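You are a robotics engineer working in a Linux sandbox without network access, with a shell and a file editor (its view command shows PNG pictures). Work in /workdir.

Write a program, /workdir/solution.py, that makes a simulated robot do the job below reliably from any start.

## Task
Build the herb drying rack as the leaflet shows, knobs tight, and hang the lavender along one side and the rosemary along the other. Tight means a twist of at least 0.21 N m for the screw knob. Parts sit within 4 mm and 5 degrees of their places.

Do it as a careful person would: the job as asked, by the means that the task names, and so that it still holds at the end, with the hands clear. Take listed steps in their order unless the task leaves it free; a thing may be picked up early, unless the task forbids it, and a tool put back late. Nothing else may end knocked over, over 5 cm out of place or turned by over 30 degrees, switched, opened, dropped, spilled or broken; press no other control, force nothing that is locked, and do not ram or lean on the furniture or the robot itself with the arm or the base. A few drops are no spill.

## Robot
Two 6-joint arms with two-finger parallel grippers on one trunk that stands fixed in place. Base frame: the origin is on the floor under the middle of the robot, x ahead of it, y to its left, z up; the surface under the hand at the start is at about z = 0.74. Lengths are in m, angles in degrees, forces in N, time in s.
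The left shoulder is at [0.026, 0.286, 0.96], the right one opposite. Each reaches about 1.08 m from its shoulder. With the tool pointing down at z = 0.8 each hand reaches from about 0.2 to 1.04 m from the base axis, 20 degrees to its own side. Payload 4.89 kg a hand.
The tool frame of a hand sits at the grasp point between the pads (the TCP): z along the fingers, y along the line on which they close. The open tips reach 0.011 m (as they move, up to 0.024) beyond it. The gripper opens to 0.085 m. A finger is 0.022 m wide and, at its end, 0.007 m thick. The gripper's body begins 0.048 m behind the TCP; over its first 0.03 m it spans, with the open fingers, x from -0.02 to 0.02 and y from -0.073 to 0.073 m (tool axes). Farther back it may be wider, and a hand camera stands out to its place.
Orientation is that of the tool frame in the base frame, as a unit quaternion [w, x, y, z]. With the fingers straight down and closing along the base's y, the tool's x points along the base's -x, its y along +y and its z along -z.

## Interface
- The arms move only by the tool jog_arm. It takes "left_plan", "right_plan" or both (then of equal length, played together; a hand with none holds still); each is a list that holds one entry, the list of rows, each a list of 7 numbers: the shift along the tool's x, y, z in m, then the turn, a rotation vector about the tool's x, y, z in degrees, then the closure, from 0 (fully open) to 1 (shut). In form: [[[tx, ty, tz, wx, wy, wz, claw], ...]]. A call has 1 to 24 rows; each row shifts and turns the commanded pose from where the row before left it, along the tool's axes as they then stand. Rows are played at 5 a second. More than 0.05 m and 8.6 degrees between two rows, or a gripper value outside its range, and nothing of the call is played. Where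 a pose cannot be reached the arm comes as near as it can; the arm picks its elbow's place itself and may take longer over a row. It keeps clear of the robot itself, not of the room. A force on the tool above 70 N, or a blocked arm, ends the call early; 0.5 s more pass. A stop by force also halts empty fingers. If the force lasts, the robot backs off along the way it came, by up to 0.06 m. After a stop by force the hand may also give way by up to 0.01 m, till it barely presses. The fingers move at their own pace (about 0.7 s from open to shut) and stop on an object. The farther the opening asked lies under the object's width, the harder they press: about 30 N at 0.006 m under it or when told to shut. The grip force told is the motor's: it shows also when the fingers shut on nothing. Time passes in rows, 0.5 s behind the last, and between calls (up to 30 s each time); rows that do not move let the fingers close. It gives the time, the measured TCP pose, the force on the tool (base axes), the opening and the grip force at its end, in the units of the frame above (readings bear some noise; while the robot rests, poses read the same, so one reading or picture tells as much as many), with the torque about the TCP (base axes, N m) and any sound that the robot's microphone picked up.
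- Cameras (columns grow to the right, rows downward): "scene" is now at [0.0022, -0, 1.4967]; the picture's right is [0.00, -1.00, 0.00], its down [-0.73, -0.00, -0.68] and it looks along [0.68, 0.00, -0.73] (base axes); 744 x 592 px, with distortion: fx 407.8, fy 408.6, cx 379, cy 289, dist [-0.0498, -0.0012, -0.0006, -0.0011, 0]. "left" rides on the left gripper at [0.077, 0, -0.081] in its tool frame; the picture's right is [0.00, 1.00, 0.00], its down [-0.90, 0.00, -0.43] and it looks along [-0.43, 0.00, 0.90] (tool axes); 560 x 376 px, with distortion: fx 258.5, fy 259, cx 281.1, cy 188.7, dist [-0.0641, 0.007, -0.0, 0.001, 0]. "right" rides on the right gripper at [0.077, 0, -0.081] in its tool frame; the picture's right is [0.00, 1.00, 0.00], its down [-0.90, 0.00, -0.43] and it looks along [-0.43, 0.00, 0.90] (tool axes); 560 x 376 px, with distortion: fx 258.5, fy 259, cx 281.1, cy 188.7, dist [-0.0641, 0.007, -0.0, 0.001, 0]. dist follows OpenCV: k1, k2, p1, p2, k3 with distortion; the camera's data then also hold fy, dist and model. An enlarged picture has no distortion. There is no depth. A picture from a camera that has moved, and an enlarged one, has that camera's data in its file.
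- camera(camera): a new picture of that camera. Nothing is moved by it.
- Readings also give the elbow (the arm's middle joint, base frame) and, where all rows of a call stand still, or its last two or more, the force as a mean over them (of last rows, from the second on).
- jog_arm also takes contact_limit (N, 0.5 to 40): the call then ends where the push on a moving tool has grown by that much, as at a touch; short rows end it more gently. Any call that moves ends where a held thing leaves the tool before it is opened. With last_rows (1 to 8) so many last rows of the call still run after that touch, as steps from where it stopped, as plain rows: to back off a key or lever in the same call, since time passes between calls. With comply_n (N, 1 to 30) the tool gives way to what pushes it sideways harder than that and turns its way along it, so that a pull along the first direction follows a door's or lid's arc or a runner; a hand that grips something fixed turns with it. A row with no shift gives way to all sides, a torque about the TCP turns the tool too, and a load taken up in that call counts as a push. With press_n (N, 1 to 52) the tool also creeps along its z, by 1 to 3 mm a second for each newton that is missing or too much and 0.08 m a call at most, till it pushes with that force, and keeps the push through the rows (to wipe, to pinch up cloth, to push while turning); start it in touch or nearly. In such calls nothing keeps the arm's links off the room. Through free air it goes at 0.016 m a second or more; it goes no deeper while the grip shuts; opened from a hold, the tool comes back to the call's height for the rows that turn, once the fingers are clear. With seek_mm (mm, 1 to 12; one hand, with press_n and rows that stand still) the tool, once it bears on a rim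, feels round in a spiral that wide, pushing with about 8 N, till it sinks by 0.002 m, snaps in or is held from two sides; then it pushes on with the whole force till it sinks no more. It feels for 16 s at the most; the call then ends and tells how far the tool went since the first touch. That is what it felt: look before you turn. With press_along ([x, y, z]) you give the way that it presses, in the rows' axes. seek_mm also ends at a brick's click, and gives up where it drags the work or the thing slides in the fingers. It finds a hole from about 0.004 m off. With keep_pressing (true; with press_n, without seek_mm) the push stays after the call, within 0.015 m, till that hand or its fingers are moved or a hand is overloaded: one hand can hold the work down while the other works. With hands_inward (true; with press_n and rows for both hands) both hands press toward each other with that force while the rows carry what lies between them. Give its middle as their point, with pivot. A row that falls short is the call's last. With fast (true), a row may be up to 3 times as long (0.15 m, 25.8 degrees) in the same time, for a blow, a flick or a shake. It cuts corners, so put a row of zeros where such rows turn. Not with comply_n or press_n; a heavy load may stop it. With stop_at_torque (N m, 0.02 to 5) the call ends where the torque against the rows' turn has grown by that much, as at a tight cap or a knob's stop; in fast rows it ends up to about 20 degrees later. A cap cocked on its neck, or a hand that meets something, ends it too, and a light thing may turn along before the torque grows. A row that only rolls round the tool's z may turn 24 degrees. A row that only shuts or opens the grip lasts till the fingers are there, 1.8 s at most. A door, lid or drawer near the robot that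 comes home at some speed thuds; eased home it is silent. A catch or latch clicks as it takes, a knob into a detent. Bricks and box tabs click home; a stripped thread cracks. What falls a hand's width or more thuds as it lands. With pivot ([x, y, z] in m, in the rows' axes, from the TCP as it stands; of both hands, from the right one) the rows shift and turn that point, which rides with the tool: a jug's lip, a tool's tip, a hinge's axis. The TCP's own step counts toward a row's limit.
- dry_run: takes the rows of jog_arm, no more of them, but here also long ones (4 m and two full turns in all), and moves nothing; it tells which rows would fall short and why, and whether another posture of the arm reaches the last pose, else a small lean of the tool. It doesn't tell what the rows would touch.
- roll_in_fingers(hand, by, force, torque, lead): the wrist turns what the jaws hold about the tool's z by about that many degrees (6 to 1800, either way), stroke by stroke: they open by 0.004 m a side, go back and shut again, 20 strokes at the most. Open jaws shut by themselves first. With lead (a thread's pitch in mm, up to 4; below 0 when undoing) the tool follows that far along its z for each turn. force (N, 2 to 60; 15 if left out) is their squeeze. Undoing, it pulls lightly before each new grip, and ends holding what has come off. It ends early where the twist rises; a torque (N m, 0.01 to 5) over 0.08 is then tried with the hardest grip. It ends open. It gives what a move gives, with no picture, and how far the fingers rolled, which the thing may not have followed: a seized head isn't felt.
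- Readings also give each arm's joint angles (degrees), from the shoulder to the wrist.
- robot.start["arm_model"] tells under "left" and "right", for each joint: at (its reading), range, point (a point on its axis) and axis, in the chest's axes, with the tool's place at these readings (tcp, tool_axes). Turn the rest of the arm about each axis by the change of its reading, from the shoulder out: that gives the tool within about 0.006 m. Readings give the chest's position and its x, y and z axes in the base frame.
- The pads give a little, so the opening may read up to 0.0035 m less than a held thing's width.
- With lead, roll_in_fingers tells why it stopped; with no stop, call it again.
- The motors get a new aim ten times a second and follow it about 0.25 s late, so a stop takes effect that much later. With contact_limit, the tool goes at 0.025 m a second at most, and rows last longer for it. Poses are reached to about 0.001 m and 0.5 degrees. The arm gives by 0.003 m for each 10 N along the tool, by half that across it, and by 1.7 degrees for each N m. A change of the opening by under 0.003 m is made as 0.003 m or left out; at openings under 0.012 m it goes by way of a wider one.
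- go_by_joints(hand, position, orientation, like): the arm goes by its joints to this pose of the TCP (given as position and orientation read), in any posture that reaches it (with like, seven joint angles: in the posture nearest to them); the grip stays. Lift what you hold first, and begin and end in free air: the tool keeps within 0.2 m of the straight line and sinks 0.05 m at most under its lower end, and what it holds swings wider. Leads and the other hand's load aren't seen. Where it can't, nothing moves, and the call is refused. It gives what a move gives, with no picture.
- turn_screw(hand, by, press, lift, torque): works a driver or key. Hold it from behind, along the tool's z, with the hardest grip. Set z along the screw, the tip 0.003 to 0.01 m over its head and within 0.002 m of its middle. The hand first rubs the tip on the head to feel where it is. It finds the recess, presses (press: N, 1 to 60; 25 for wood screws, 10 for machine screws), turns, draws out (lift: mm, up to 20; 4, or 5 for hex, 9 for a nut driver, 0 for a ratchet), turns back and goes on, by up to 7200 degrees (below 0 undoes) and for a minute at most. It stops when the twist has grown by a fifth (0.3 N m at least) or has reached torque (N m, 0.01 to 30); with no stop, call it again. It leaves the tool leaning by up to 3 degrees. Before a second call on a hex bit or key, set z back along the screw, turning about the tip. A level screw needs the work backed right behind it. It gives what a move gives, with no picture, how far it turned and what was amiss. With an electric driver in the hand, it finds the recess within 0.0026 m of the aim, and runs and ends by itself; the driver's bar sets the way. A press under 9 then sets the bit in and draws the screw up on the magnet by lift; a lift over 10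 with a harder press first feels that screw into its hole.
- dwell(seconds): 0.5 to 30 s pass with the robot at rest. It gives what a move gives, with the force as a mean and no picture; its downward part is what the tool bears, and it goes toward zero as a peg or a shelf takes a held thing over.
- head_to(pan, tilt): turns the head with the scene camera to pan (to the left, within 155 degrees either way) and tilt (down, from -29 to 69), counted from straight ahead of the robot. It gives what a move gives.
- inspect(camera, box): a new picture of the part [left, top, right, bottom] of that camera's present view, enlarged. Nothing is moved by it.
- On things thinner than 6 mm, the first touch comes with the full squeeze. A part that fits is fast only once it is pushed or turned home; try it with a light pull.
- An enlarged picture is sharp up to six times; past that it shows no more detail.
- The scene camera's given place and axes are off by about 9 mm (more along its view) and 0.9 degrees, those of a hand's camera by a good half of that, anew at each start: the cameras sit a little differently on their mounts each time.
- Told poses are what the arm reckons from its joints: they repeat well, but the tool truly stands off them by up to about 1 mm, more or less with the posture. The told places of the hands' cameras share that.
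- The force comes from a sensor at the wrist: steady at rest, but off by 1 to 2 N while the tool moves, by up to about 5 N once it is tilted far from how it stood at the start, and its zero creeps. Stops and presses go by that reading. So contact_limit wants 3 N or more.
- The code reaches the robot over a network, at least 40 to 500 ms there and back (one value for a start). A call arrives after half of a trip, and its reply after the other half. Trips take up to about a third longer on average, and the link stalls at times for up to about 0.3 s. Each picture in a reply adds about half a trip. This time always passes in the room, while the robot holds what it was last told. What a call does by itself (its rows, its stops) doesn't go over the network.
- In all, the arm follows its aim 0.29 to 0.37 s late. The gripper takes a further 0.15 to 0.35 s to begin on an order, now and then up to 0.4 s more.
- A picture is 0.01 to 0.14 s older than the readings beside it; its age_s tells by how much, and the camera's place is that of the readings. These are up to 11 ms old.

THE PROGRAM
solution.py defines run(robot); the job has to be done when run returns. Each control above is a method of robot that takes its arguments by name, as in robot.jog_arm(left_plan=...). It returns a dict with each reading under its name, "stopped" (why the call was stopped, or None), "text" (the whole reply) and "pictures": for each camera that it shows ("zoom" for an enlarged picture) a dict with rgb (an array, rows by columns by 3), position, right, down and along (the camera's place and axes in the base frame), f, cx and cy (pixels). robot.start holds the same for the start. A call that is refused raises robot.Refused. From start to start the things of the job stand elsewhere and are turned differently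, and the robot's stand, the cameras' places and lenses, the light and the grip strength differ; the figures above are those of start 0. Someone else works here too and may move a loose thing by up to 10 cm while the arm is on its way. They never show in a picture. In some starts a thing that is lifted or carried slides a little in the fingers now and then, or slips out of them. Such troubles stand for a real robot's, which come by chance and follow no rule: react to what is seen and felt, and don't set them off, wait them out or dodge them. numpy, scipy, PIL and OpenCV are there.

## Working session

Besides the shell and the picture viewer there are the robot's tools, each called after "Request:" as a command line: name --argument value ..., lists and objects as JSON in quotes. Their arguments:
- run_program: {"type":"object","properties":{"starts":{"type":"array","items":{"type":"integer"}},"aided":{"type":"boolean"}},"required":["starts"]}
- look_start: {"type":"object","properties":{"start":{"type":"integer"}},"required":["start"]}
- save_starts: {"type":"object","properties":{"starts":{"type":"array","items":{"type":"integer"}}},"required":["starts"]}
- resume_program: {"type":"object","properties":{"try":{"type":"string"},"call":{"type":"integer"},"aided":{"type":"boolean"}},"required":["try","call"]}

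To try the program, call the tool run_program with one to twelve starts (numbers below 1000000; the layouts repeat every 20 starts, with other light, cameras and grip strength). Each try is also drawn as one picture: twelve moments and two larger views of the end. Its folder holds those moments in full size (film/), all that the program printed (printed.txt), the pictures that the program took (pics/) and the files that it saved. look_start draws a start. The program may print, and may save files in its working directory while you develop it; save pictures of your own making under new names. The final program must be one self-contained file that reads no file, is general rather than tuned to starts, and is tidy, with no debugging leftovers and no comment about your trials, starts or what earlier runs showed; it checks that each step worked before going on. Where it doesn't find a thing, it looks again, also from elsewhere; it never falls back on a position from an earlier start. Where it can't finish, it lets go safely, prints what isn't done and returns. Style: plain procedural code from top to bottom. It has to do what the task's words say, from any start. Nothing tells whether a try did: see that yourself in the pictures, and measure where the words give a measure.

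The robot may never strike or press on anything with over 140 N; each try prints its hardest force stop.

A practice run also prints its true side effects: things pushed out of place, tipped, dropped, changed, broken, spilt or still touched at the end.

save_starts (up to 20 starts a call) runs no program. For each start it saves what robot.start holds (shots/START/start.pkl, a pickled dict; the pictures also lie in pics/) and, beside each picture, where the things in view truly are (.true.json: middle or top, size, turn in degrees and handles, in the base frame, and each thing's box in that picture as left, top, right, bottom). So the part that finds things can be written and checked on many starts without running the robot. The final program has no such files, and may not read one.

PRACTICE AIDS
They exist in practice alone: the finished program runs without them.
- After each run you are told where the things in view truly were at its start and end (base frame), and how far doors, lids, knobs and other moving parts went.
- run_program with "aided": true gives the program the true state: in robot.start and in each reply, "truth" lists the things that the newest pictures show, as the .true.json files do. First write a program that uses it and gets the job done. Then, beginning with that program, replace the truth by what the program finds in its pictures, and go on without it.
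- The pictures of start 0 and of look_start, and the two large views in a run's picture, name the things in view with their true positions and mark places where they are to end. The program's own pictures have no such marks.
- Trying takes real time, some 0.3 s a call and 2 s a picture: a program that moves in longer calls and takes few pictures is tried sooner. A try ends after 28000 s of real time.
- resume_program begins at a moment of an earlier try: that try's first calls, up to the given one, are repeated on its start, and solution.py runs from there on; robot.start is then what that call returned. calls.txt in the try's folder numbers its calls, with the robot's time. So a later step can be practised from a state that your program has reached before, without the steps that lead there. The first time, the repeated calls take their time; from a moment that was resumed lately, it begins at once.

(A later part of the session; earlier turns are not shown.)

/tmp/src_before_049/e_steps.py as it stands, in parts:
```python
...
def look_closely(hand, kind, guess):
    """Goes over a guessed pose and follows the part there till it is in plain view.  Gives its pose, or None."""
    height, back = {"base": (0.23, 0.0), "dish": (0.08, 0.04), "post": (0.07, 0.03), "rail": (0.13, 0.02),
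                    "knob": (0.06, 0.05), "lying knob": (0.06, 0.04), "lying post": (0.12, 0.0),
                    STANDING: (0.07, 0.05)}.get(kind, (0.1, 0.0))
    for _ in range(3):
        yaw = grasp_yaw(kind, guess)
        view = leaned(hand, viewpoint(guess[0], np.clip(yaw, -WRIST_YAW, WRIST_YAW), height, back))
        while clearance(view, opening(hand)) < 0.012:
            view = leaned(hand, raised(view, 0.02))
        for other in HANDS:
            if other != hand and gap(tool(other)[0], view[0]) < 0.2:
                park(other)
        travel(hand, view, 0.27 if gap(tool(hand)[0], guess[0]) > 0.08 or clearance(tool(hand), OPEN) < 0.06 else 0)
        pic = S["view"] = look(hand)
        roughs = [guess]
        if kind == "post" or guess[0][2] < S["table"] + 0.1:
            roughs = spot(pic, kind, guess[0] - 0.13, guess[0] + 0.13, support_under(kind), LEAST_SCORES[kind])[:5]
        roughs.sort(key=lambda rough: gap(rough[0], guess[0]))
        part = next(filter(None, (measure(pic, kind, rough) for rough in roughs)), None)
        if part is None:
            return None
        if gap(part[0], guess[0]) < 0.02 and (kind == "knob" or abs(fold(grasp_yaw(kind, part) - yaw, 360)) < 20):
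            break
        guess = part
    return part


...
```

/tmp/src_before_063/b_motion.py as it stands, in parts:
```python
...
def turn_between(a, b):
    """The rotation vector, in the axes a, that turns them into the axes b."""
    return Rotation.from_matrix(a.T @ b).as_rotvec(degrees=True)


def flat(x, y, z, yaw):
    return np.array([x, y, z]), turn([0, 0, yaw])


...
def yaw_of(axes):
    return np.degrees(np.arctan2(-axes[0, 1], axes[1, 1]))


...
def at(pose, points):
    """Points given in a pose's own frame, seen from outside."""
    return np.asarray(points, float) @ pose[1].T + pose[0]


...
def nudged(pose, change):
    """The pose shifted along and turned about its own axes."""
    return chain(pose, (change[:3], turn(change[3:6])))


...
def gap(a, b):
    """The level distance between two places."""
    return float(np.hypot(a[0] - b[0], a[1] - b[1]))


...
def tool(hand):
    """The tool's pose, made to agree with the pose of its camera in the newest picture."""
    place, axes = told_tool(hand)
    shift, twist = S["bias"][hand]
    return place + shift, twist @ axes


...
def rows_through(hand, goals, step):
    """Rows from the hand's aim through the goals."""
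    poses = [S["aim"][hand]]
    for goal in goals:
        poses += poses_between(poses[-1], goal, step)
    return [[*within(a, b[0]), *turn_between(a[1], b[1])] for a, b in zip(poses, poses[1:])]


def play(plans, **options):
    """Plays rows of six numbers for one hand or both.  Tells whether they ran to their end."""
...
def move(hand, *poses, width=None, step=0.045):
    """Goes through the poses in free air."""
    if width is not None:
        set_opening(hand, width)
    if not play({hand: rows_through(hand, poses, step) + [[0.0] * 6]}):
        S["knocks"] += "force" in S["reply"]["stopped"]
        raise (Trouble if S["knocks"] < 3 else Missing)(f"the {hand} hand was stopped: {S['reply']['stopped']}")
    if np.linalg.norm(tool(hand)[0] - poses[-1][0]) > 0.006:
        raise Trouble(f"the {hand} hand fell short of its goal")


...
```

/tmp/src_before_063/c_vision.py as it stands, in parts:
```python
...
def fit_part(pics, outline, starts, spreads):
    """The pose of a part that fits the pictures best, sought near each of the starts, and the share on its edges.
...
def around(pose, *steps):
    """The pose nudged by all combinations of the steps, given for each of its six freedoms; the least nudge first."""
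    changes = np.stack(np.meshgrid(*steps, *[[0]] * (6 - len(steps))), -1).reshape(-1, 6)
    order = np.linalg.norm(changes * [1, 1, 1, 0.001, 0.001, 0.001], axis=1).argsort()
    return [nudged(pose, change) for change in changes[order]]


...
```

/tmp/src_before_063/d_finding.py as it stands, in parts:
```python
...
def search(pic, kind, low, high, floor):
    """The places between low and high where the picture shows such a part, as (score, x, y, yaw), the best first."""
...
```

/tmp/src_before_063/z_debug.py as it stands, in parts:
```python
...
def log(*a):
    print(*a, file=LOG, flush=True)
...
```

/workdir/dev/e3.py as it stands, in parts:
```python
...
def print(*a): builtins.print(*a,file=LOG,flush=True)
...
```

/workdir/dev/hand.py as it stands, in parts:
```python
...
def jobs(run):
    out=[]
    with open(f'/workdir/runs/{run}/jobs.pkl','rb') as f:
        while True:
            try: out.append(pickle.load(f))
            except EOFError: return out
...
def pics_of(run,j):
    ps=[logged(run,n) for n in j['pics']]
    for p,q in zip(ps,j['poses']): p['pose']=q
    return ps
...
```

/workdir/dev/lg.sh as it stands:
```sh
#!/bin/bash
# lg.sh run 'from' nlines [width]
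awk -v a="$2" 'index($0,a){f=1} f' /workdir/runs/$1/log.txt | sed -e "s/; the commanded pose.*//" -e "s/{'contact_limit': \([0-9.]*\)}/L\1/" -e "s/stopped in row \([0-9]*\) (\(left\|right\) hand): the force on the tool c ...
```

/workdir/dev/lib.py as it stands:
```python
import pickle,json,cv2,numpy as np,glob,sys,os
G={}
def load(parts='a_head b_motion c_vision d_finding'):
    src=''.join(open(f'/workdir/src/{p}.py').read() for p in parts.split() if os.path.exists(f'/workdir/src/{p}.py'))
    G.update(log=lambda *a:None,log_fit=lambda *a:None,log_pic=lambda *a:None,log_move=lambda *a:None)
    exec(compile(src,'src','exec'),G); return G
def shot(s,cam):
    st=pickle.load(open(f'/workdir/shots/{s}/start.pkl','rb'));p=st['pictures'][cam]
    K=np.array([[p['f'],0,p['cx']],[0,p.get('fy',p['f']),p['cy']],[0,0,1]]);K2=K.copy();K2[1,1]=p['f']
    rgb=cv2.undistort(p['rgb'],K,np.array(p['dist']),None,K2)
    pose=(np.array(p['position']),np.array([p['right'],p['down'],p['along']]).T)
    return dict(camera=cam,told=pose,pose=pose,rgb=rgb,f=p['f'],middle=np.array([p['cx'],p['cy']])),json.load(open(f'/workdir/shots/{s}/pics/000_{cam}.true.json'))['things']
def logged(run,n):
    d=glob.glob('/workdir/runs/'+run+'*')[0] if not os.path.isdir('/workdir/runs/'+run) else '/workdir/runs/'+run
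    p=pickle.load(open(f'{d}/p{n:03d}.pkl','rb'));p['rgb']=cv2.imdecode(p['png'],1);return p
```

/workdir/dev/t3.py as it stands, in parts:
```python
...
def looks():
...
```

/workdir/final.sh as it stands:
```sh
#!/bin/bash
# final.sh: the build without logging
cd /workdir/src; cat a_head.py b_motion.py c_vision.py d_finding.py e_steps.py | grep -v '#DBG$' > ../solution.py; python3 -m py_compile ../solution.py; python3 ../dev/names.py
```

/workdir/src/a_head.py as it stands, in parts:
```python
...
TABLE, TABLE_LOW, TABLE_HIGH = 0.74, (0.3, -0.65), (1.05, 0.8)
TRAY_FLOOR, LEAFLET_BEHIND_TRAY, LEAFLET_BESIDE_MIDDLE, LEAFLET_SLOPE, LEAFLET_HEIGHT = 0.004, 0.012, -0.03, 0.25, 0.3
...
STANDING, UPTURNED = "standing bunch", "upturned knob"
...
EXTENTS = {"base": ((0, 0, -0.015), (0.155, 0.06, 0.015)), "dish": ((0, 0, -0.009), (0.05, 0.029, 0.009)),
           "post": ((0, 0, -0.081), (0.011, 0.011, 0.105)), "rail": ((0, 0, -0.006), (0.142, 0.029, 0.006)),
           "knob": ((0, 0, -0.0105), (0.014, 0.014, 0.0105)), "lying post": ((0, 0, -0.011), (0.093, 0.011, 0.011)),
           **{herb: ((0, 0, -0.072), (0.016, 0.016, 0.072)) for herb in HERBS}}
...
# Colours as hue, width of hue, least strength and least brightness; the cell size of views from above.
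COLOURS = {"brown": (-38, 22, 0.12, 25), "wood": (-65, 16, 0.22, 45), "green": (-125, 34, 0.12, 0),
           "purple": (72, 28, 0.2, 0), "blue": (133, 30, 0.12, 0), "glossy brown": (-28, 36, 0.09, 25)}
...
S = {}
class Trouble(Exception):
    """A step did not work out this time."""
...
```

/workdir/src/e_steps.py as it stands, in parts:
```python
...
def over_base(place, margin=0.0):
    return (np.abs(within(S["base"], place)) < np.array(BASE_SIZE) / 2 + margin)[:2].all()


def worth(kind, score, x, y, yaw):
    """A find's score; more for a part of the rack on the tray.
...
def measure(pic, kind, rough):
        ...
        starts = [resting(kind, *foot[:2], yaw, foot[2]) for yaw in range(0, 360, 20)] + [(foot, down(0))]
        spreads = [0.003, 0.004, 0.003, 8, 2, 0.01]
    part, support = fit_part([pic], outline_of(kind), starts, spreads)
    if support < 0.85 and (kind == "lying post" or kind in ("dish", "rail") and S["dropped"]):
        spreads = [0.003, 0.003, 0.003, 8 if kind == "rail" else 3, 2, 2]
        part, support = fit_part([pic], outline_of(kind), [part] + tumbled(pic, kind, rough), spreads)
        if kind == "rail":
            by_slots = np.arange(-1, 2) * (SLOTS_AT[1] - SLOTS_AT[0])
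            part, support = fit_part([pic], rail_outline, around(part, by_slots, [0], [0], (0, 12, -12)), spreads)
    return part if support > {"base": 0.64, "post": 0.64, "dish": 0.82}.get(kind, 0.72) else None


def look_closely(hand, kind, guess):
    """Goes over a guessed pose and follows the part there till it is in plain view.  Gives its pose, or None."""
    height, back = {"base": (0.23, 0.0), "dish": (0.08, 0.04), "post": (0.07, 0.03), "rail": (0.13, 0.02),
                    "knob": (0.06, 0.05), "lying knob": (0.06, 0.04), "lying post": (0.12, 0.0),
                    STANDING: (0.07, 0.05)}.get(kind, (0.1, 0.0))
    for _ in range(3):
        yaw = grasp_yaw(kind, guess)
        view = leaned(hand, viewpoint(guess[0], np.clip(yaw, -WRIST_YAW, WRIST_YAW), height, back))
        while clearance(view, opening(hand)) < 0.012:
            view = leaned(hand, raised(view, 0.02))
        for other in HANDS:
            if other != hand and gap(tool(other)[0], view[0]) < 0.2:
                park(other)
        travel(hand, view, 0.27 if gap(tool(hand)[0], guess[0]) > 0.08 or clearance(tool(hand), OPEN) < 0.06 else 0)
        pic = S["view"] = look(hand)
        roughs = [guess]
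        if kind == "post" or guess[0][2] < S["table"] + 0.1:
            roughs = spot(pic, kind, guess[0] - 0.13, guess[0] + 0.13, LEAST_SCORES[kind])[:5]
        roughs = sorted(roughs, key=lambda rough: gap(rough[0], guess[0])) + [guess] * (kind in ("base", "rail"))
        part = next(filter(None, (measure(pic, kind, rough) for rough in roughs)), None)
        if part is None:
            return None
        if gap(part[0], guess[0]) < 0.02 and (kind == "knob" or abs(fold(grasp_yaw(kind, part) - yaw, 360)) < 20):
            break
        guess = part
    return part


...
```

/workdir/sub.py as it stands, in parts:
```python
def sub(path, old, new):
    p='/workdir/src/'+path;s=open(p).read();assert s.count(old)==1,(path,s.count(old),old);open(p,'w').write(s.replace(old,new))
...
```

View /tmp/a.png

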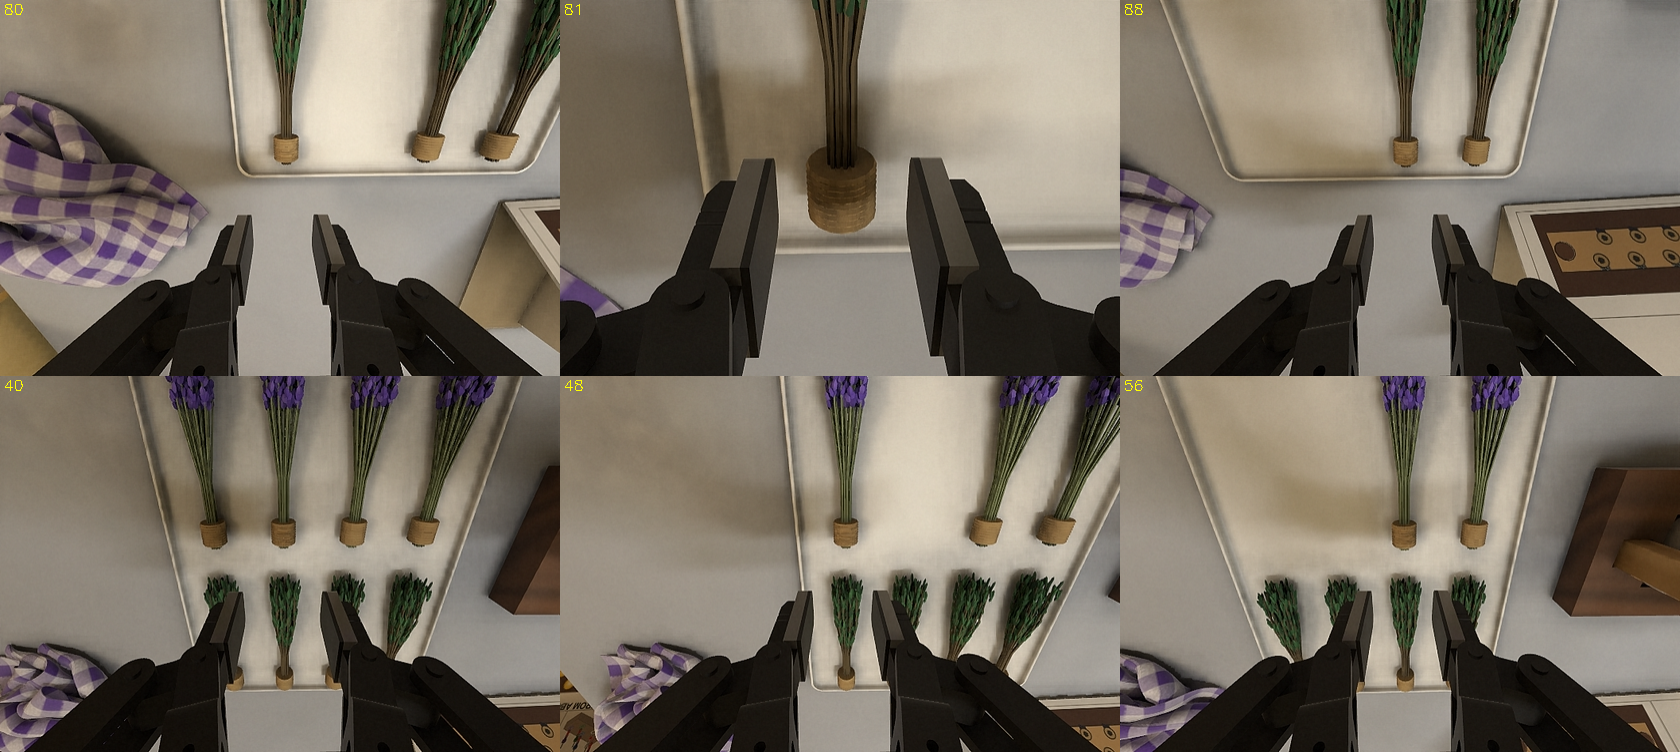

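```bash
cd /workdir/dev; cat > t6.py <<'E'
from hand import *
O=pickle.load(open('/tmp/looks.pkl','rb'))
import collections
by=collections.defaultdict(list)
for x in O:
    if x[2]=='post': by[x[0]].append(x)
by['066_start142']+=[('066_start142',n,'post',by['066_start142'][1][3],by['066_start142'][1][4]) for n in (22,23,26,27,33,35,38)]
V=[(-65,16),(-62,16),(-61,18),(-61,20)]
def one(run):
    st=pickle.load(open(f'/workdir/runs/{run}/state_ready.pkl','rb')); S.update(st); out=[]
    trues=[x[3][0] for x in by[run]]
    for _,n,k,part,placed in by[run]:
        p=logged(run,n); S['placed']=placed if isinstance(placed,dict) else {}; row=[]
        for v in V:
            COLOURS['wood']=(*v,0.22,45); p.pop('wood',None)
            f=search(p,k,part[0]-0.13,part[0]+0.13,S['table']+TRAY_FLOOR)
            row.append((max([e[0] for e in f if gap(e[1:3],part[0])<0.015],default=0),max([e[0] for e in f if min(gap(e[1:3],t) for t in trues)>0.02],default=0)))
        out.append((run,n,row))
    return out
with Pool(2) as P: R=sum(P.map(one,list(by)),[])
A=np.array([r[2] for r in R])
for i,v in enumerate(V): print(v,'true',np.percentile(A[:,i,0],[0,1,5,25,50]).round(2),'false',np.percentile(A[:,i,1],[50,75,95,100]).round(2), [R[j][:2] for j in np.argsort(A[:,i,0])[:3]])
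E
time python3 t6.py
```

```text
(-65, 16) true [0.   0.   0.23 0.45 0.54] false [0.   0.15 0.19 0.59] [('066_start142', 27), ('066_start142', 26), ('066_start142', 35)]
(-62, 16) true [0.21 0.25 0.39 0.58 0.62] false [0.   0.15 0.44 0.61] [('014_start44', 28), ('066_start142', 33), ('066_start142', 70)]
(-61, 18) true [0.21 0.28 0.4  0.59 0.62] false [0.   0.15 0.52 0.61] [('014_start44', 28), ('066_start142', 94), ('066_start142', 70)]
(-61, 20) true [0.21 0.3  0.4  0.59 0.62] false [0.   0.15 0.53 0.61] [('014_start44', 28), ('066_start142', 94), ('066_start142', 70)]
real	0m16.889s
user	0m30.213s
sys	0m1.632s
```

```bash
cd /workdir/dev; cat > t7.py <<'E'
from hand import *
import collections
runs=[os.path.dirname(d).split('/')[-1] for d in sorted(glob.glob('/workdir/runs/*/state_ready.pkl'))]
runs=[r for r in runs if r[:3] in ('033','049','063','066','021')]
N=dict(post=2,rail=1,knob=2,lavender=4,rosemary=4)
def one(run):
    st=pickle.load(open(f'/workdir/runs/{run}/state_ready.pkl','rb')); S.update(st); out=[]
    S['placed']={}; S['dropped']=False
    p=logged(run,1); p['pose']=nudged(p['told'],S['error']['scene'])
    for k,n in N.items():
        row=[]
        for v in [(-65,16),(-61,18)]:
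            COLOURS['wood']=(*v,0.22,45); p.pop('wood',None)
            f=search(p,k,TABLE_LOW,TABLE_HIGH,S['table']+TRAY_FLOOR)
            f=sorted([(worth(k,*e),*e[1:]) for e in f if worth(k,*e)],reverse=True)+[(0,0,0,0)]*5
            row.append(f[:n+1])
        moved=max(min(gap(a[1:3],b[1:3]) for b in row[1][:n]) for a in row[0][:n])
        out.append((run,k,row[0][n-1][0],row[0][n][0],row[1][n-1][0],row[1][n][0],moved))
    return out
with Pool(2) as P: R=sum(P.map(one,runs),[])
for k in N:
    A=np.array([r[2:] for r in R if r[1]==k])
    print(k,len(A),'old true',np.percentile(A[:,0],[0,5,50]).round(2),'false',np.percentile(A[:,1],[50,95,100]).round(2),'| new true',np.percentile(A[:,2],[0,5,50]).round(2),'false',np.percentile(A[:,3],[50,95,100]).round(2),'moved',np.percentile(A[:,4],[50,95,100]).round(3), 'min margin',(A[:,0]-A[:,1]).min().round(2),(A[:,2]-A[:,3]).min().round(2))
E
time python3 t7.py
```

```text
Still running in the background as job /tmp/bash_jobs.1000/c13f40924d5e (pid 16491).
```

```bash
cd /workdir; dev/lg.sh 066_start149 'DROPPED' 1500 200 | awk '/== post/{c++} c>=1' | grep -v '^ t=' | head -60
```

```text
== post 1 0 296.2
pic 37 left f=231
spot post [[0.631, 0.745, 0.247, 0.0], [0.452, 0.742, 0.312, 0.0], [0.114, 0.697, 0.367, 0.0]]
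FIT [37] post sup=1.00 m=25 at=[742. 317.6 927.6] yaw=2.8 d=[-0.5 5.1 -1.4] [ 0.1 -0. 2.8] err=[ 0.1 -0.3 -1.4] tilt=0
pic 38 left f=231
spot post [[0.568, 0.74, 0.318, 0.0], [0.509, 0.745, 0.245, 0.0], [0.147, 0.652, 0.368, 0.0], [0.142, 0.715, 0.363, 0.0]]
FIT [38] post sup=0.93 m=14 at=[741.6 317.8 930.2] yaw=2.7 d=[2. 0.2 1.3] [-0.2 0.2 2.7] err=[-0.7 -0.4 1.2] tilt=0
pic 39 left f=600
FIT [38, 39] post sup=0.79 m=14 at=[741.8 317.9 929.3] yaw=2.9 d=[ 0.3 0.1 -0.9] [0. 0.2 0.2] err=[-0.4 -0. 0.3] tilt=0
pic 40 left f=338
FIT [40] held_post sup=0.91 m=16 at=[743.7 17.6 972.4] yaw=-8.2 d=[ 0.9 -0.3 -1.1] [ 0.1 0.3 -0. ] err=[ 0.3 0. -0.6] tilt=0
FIT [40] base sup=1.00 m=7 at=[617.8 36. 769. ] yaw=-8.3 d=[ 0.1 -0.4 0.1] [-0. -0. -0.] err=[-0.2 0. -1. ] tilt=0
miss [-0.4 -1. -0. ]
miss [-0.4 -1.1 -0. ]
miss [-0.9 0.9 -0. ]
miss [ 0.3 1.3 -0. ]
set_down [0.2 0. 0.3]
pic 41 left f=826
FIT [41] post sup=0.90 m=15 at=[742.8 17.2 932.2] yaw=-8.5 d=[ 0.5 -0.9 0.7] [ 0.1 0.1 -0.1] err=[-0.3 0.4 0.2] tilt=0
confirm post 1 [ 0.5 -0.9 0.7] [ 0.1 0.1 -0.1] 0.9
== post -1 0 328.8
pic 42 left f=231
spot post [[0.483, 0.745, 0.24, 0.0]]
FIT [42] post sup=1.00 m=19 at=[745.7 243.2 927.1] yaw=2.2 d=[ 0.7 3.2 -1.9] [-0. -0.1 2.2] err=[-0.2 0.2 -1.9] tilt=0
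pic 43 left f=231
spot post [[0.444, 0.743, 0.243, 0.0]]
FIT [43] post sup=0.89 m=13 at=[745.7 242.8 929.5] yaw=2.9 d=[ 2.5 -0.4 0.5] [-0.2 0.2 2.9] err=[-0.5 -0.4 0.5] tilt=0
pic 44 left f=600
FIT [43, 44] post sup=0.83 m=11 at=[746.2 243.1 927.2] yaw=2.9 d=[ 0.4 0.3 -2.2] [ 0. 0. -0.] err=[ 0.1 0.2 -1.8] tilt=0
pic 45 scene f=304
DROPPED
TROUBLE dropped
== post -1 1 353.0
pic 46 left f=819
FIT [46] post sup=0.27 m=-9 at=[489.9 52.6 931.4] yaw=-8.3 d=[-2.8 -2.5 -0.1] [0.6 0.1 0.1] err=[-127. 8.4 55.4] tilt=86
pic 47 scene f=507
spot lying post [[0.667, 0.668, 0.04, 78.0], [0.174, 0.718, 0.37, 21.0], [0.17, 0.583, 0.365, 21.0], [0.155, 0.778, 0.307, 90.0], [0.155, 0.66, -0.01, 96.0], [0.155, 0.703, 0.095, 63.0]]
pic 48 left f=231
spot lying post [[0.471, 0.62, 0.062, 78.0], [0.168, 0.795, -0.028, 144.0], [0.142, 0.608, 0.012, 87.0]]
FIT [48] lying_post sup=0.77 m=6 at=[625.3 68.1 814.9] yaw=-104.8 d=[-6.6 4. 24. ] [-0.1 -0.1 -2.8] err=[ 8.1 23.1 -61.1] tilt=86
FIT [48] lying_post sup=0.91 m=11 at=[619.7 56.6 807. ] yaw=-103.0 d=[12.5 -2.4 -7.9] [ 3.3 -6. 1.6] err=[ 5. 2.3 -68.4] tilt=86
pic 49 left f=231
spot lying post [[0.754, 0.617, 0.052, 75.0], [0.187, 0.605, 0.002, 84.0], [0.116, 0.597, -0.036, 90.0]]
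FIT [49] lying_post sup=0.66 m=3 at=[616.2 56.6 802.3] yaw=-104.0 d=[-4.6 -2.3 11.4] [0. 0. 1.] err=[ -0.8 11.6 -73.7] tilt=86
FIT [49] lying_post sup=0.61 m=4 at=[616.2 56.7 801.7] yaw=-104.0 d=[-0.1 -0.1 -0.6] [ 0.7 -0.3 -0. ] err=[ 0.1 11. -74.3] tilt=86
pic 50 left f=231
spot post []
pic 51 scene f=507
spot post []
pic 52 left f=231
spot post [[0.201, 0.653, 0.377, 0.0], [0.193, 0.595, 0.375, 0.0], [0.188, 0.705, 0.375, 0.0]]
pic 53 left f=231
spot post [[0.243, 0.605, 0.377, 0.0], [0.159, 0.655, 0.38, 0.0]]
FIT [53] post sup=0.50 m=-9 at=[599.1 382.4 929.8] yaw=15.5 d=[-5.9 4.9 0.8] [ 0. -0. 15.5] err=[-17.8 337.4 53.8] tilt=86
pic 54 left f=231
spot post [[0.246, 0.555, 0.375, 0.0], [0.16, 0.638, 0.38, 0.0]]
FIT [54] post sup=0.57 m=-3 at=[548.4 377. 929.9] yaw=-2.0 d=[-6.6 2. 1. ] [-0. 0. -2.] err=[-68.7 332. 53.9] tilt=86
pic 55 left f=231
spot post [[0.339, 0.695, 0.38, 0.0], [0.181, 0.645, 0.377, 0.0]]
FIT [55] post sup=0.59 m=-2 at=[694.3 381. 929.9] yaw=2.6 d=[-0.7 1. 0.9] [ 0.1 -0. 2.6] err=[ 77.3 336.1 53.9] tilt=86
```

```bash
cd /workdir; python3 dev/ov.py /workdir/runs/066_start149 2 48 49; dev/lg.sh 066_start149 '== post -1 1' 3000 200 | grep -B7 'no room' | grep -v '^ t=' | head -24; cat /tmp/bash_jobs.1000/c13f40924d5e/stdout
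```

```text
FIT [74] lying_post sup=0.81 m=10 at=[ 829.6 -115.5 794.7] yaw=-90.0 d=[-14.8 -4.6 29.7] [ 0. 0.1 -3. ] err=[ 86.6 -132.3 -137.3] tilt=0
FIT [74] lying_post sup=0.78 m=16 at=[ 829.6 -115.5 797.1] yaw=-90.1 d=[-0. -0. 2.4] [ 0.1 -0.2 -0.1] err=[ 86.8 -132.6 -134.9] tilt=0
pic 75 left f=231
spot lying post [[0.767, 0.835, -0.126, 93.0], [0.149, 0.837, -0.176, 99.0]]
FIT [75] lying_post sup=0.52 m=6 at=[ 833.4 -122.7 765.1] yaw=-90.1 d=[-2.9 -1.1 0.2] [-0. -0. -3.1] err=[ 90.4 -139.7 -166.9] tilt=0
FIT [75] lying_post sup=0.84 m=19 at=[ 833.2 -122.6 765.4] yaw=-90.1 d=[-0. -0.1 0.3] [ 6.2 -0.6 0. ] err=[ 98.9 -140.6 -166.1] tilt=0
TROUBLE there is no room for the hand around the lying post
--
FIT [105] lying_post sup=0.59 m=2 at=[616.4 56.3 802.8] yaw=-104.1 d=[-5.8 -2.7 11.9] [ 0. -0. 0.9] err=[ -0.6 11.3 -73.2] tilt=86
FIT [105] lying_post sup=0.59 m=4 at=[616.3 56.4 802. ] yaw=-104.1 d=[-0.1 -0.1 -0.8] [ 1. -0.5 0.1] err=[ 0.6 10.4 -74. ] tilt=86
pic 106 left f=231
spot lying post [[0.484, 0.835, -0.13, 93.0], [0.12, 0.832, -0.08, 93.0], [0.108, 0.835, -0.18, 90.0]]
FIT [106] lying_post sup=0.69 m=9 at=[ 841.8 -115.3 792.8] yaw=-90.2 d=[-14.3 7.5 27.9] [ 0. 0. -3.2] err=[ 98.8 -132.3 -139.2] tilt=0
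FIT [106] lying_post sup=0.76 m=15 at=[ 841.9 -115.3 792.5] yaw=-90.1 d=[-0. 0.1 -0.4] [0.2 0.3 0. ] err=[ 99.2 -131.9 -139.5] tilt=0
TROUBLE there is no room for the hand around the lying post
--
spot post []
pic 132 left f=231
spot lying post [[0.797, 0.842, -0.126, 93.0], [0.147, 0.844, -0.176, 99.0]]
FIT [132] lying_post sup=0.61 m=8 at=[ 832.8 -122.8 777.1] yaw=-89.8 d=[-3.4 -8.7 12.1] [-0. 0. -2.8] err=[ 89.8 -139.7 -154.9] tilt=0
FIT [132] lying_post sup=0.89 m=17 at=[ 841.3 -114.1 763. ] yaw=-89.9 d=[ -8.6 8.5 -14. ] [ 5. 0.1 -0. ] err=[ 105.4 -131. -168.7] tilt=0
TROUBLE there is no room for the hand around the lying post
--
spot lying post [[0.694, 0.618, 0.05, 75.0], [0.184, 0.603, -0.0, 84.0], [0.127, 0.595, -0.033, 87.0], [0.111, 0.66, -0.073, 168.0]]
```

View /tmp/a.png

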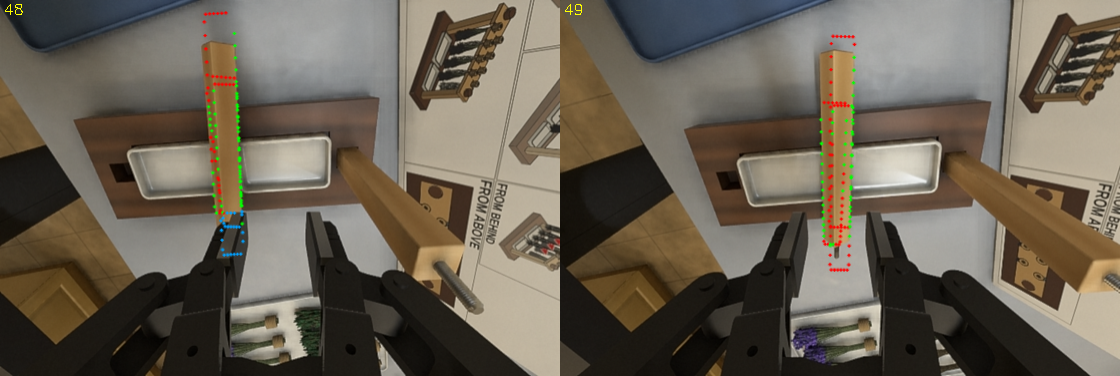

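```bash
sleep 120; cat /tmp/bash_jobs.1000/c13f40924d5e/stdout; cat /tmp/bash_jobs.1000/c13f40924d5e/rc
```

```text
post 59 old true [0.7  0.77 0.93] false [0.   0.11 0.15] | new true [0.77 0.84 0.98] false [0.   0.11 0.12] moved [0.003 0.006 0.006] min margin 0.65 0.77
rail 59 old true [0.84 0.95 1.37] false [0.16 0.31 0.32] | new true [0.8  0.92 1.38] false [0.16 0.32 0.33] moved [0.    0.002 0.004] min margin 0.56 0.52
knob 59 old true [0.99 1.13 1.81] false [0.33 0.53 0.62] | new true [0.97 1.06 1.81] false [0.   0.48 0.53] moved [0. 0. 0.] min margin 0.51 0.48
lavender 59 old true [0.38 0.4  0.49] false [0.   0.   0.12] | new true [0.37 0.39 0.48] false [0.  0.  0.1] moved [0.    0.003 0.004] min margin 0.38 0.37
rosemary 59 old true [0.23 0.25 0.37] false [0.   0.   0.12] | new true [0.23 0.25 0.37] false [0.  0.  0.1] moved [0. 0. 0.] min margin 0.23 0.23
0
```

```bash
cd /workdir; cp -r src /tmp/src_after_066; cat > /tmp/e.py <<'E'
from sub import *
sub('a_head.py','"wood": (-65, 16, 0.22, 45)','"wood": (-61, 18, 0.22, 45)')
sub('b_motion.py','''    if not play({hand: rows_through(hand, poses, step) + [[0.0] * 6]}):
        S["knocks"] += "force" in S["reply"]["stopped"]
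        raise (Trouble if S["knocks"] < 3 else Missing)(f"the {hand} hand was stopped: {S['reply']['stopped']}")
    if np.linalg.norm(tool(hand)[0] - poses[-1][0]) > 0.006:
        raise Trouble(f"the {hand} hand fell short of its goal")
''','''    ended = play({hand: rows_through(hand, poses, step) + [[0.0] * 6]})
    if not ended or np.linalg.norm(tool(hand)[0] - poses[-1][0]) > 0.006:
        why = S["reply"]["stopped"] or "it fell short"
        S["knocks"] += "force" in why or np.linalg.norm(S["reply"][hand + "_wrist_force"]) > 15
        raise (Trouble if S["knocks"] < 3 else Missing)(f"the {hand} hand did not get to its goal: {why}")
''')
E
PYTHONPATH=. python3 /tmp/e.py; cd dev; cat > t8.py <<'E'
from hand import *
real=[];ghost=[]
for d in sorted(glob.glob('/workdir/runs/0[456]*/log.txt')):
    L=open(d).read()
    for m in re.finditer(r'FIT \[\d+\] post_outline sup=([\d.]+) m=(-?\d+) at=\[(.*?)\].*?(?:err=\[(.*?)\] tilt=(\d+))',L):
        e=np.array(m[4].split(),float); z=float(m[3].split()[2])
        if z<931 and 'confirm' not in L[m.end():m.end()+12]: (real if np.linalg.norm(e)<8 else ghost).append((float(m[1]),int(m[2])))
print(len(real),sorted(real)[:12]); print(len(ghost),sorted(ghost)[-25:])
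E
python3 t8.py
cat > t9.py <<'E'
from hand import *
import time
run='066_start149'; st=pickle.load(open(f'/workdir/runs/{run}/state_dish.pkl','rb')); S.update(st)
J=jobs(run)
for n in (48,49,105):
    j=[j for j in J if j['pics']==[n] and j['name']=='lying_post_outline'][-1]; ps=pics_of(run,j); part=j['part']
    print(n,'before',round(j['support'],2),(1e3*part[0]).round(1))
    t=time.time()
    p,s=fit_part(ps,lying_post_outline,around(part,(0,-0.012,0.012),[0],(0,0.008),(0,15,-15,30,-30),(0,5,-5)),[0.003,0.003,0.003,8,2,2])
    print('   ',round(s,2),(1e3*at(p,EXTENTS['lying post'][0])).round(1),turn_between(flat(0,0,0,yaw_of(p[1]))[1],p[1]).round(1),round(time.time()-t,1), j['true']['centre'])
E
python3 t9.py
```

```text
103 [(0.76, 5), (0.77, 9), (0.79, 7), (0.79, 8), (0.79, 9), (0.79, 10), (0.8, 10), (0.81, 11), (0.81, 12), (0.81, 12), (0.81, 14), (0.83, 11)]
251 [(0.61, -2), (0.61, -2), (0.61, -1), (0.62, 2), (0.62, 2), (0.63, -2), (0.63, -1), (0.63, 1), (0.63, 2), (0.63, 7), (0.64, -4), (0.64, 0), (0.64, 2), (0.65, -2), (0.65, -2), (0.65, 0), (0.65, 1), (0.66, 1), (0.66, 4), (0.67, -1), (0.69, -2), (0.7, 3), (0.73, 12), (0.74, 2), (0.75, 3)]
48 before 0.91 [619.7  56.6 807. ]
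    0.94 [620.   55.3 796.1] [ 3.3 -5.5 -0.2] 1.6 [0.617, 0.045, 0.795]
49 before 0.61 [616.2  56.7 801.7]
    0.91 [619.3  55.8 791.7] [24.5 -2.6 -0.6] 1.7 [0.617, 0.045, 0.795]
105 before 0.59 [616.3  56.4 802. ]
    0.93 [619.2  55.4 791.9] [22.6 -2.5 -0.5] 1.7 [0.617, 0.045, 0.795]
```

```bash
cd /workdir; cat > /tmp/e.py <<'E'
from sub import *
sub('e_steps.py','''            part, support = fit_part([pic], rail_outline, around(part, by_slots, [0], [0], (0, 12, -12)), spreads)
    return part if support > {"base": 0.64, "post": 0.64, "dish": 0.82}.get(kind, 0.72) else None
''','''            part, support = fit_part([pic], rail_outline, around(part, by_slots, [0], [0], (0, 12, -12)), spreads)
        elif kind == "lying post" and support < 0.8 and over_base(part[0], 0.03):
            rolled = around(part, (0, -0.012, 0.012), [0], (0, 0.008), (0, 15, -15, 30, -30), (0, 5, -5))
            part, support = fit_part([pic], lying_post_outline, rolled, [0.003, 0.003, 0.003, 8, 2, 2])
    return part if support > {"base": 0.64, "post": 0.7, "dish": 0.82}.get(kind, 0.72) else None
''')
sub('e_steps.py','''                    STANDING: (0.07, 0.05)}.get(kind, (0.1, 0.0))
    for _ in range(3):
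''','''                    STANDING: (0.07, 0.05)}.get(kind, (0.1, -0.008))
    for again in (False, True, True):
''')
sub('e_steps.py','''        roughs = sorted(roughs, key=lambda rough: gap(rough[0], guess[0])) + [guess] * (kind in ("base", "rail"))
''','''        roughs.sort(key=lambda rough: gap(rough[0], guess[0]))
        roughs += [guess] * (again or kind in ("base", "rail"))
''')
E
PYTHONPATH=. python3 /tmp/e.py; cd dev; cat > t8.py <<'E'
from hand import *
real=[]
for d in sorted(glob.glob('/workdir/runs/0*/log.txt')):
    L=open(d).read()
    for m in re.finditer(r'spot post .*\nFIT \[(\d+)\] post_outline sup=([\d.]+) m=(-?\d+) at=\[(.*?)\]',L):
        if int(m[3])>=4: real.append((float(m[2]),int(m[3]),d.split('/')[-2],m[1]))
print(len(real),sorted(real)[:14])
E
python3 t8.py; cd ..; ./final.sh
```

```text
347 [(0.35, 5, '014_start42', '30'), (0.46, 4, '014_start44', '29'), (0.47, 5, '014_start51', '19'), (0.51, 6, '014_start48', '88'), (0.51, 7, '014_start48', '82'), (0.51, 8, '014_start48', '87'), (0.52, 4, '014_start48', '72'), (0.52, 5, '014_start48', '83'), (0.53, 5, '014_start51', '31'), (0.53, 6, '014_start48', '76'), (0.53, 8, '014_start48', '77'), (0.53, 11, '014_start51', '38'), (0.54, 6, '014_start48', '66'), (0.54, 7, '014_start53', '20')]
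unused ['hang', 'inspect_bunch', 'run']
long []
```

```bash
cd /workdir/dev; cat > t8.py <<'E'
from hand import *
real=[]
for d in sorted(glob.glob('/workdir/runs/0[2-6]*/log.txt')):
    L=open(d).read()
    for m in re.finditer(r'spot post .*\nFIT \[(\d+)\] post_outline sup=([\d.]+) m=(-?\d+) at=\[(.*?)\]',L):
        if int(m[3])>=5: real.append((float(m[2]),int(m[3]),d.split('/')[-2],m[1]))
print(len(real),sorted(real)[:16])
E
python3 t8.py
```

```text
230 [(0.57, 5, '066_start147', '121'), (0.6, 6, '066_start147', '104'), (0.6, 8, '033_start61', '32'), (0.63, 6, '066_start147', '70'), (0.63, 7, '066_start147', '135'), (0.71, 6, '063_start222', '20'), (0.73, 7, '049_start206', '19'), (0.73, 12, '066_start142', '138'), (0.74, 6, '033_start72', '25'), (0.75, 9, '033_start58', '24'), (0.76, 5, '066_start145', '33'), (0.77, 8, '021_start66', '24'), (0.77, 9, '066_start142', '34'), (0.78, 9, '021_start58', '27'), (0.79, 7, '021_start66', '25'), (0.79, 7, '046_start73', '14')]
```

```bash
cd /workdir; sed -i 's/"post": 0.7, "dish": 0.82/"post": 0.66, "dish": 0.82/' src/e_steps.py; ./final.sh; cp -r src /tmp/src_before_067; cp solution.py /tmp/solution_067.py
```

```text
unused ['hang', 'inspect_bunch', 'run']
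long []
```

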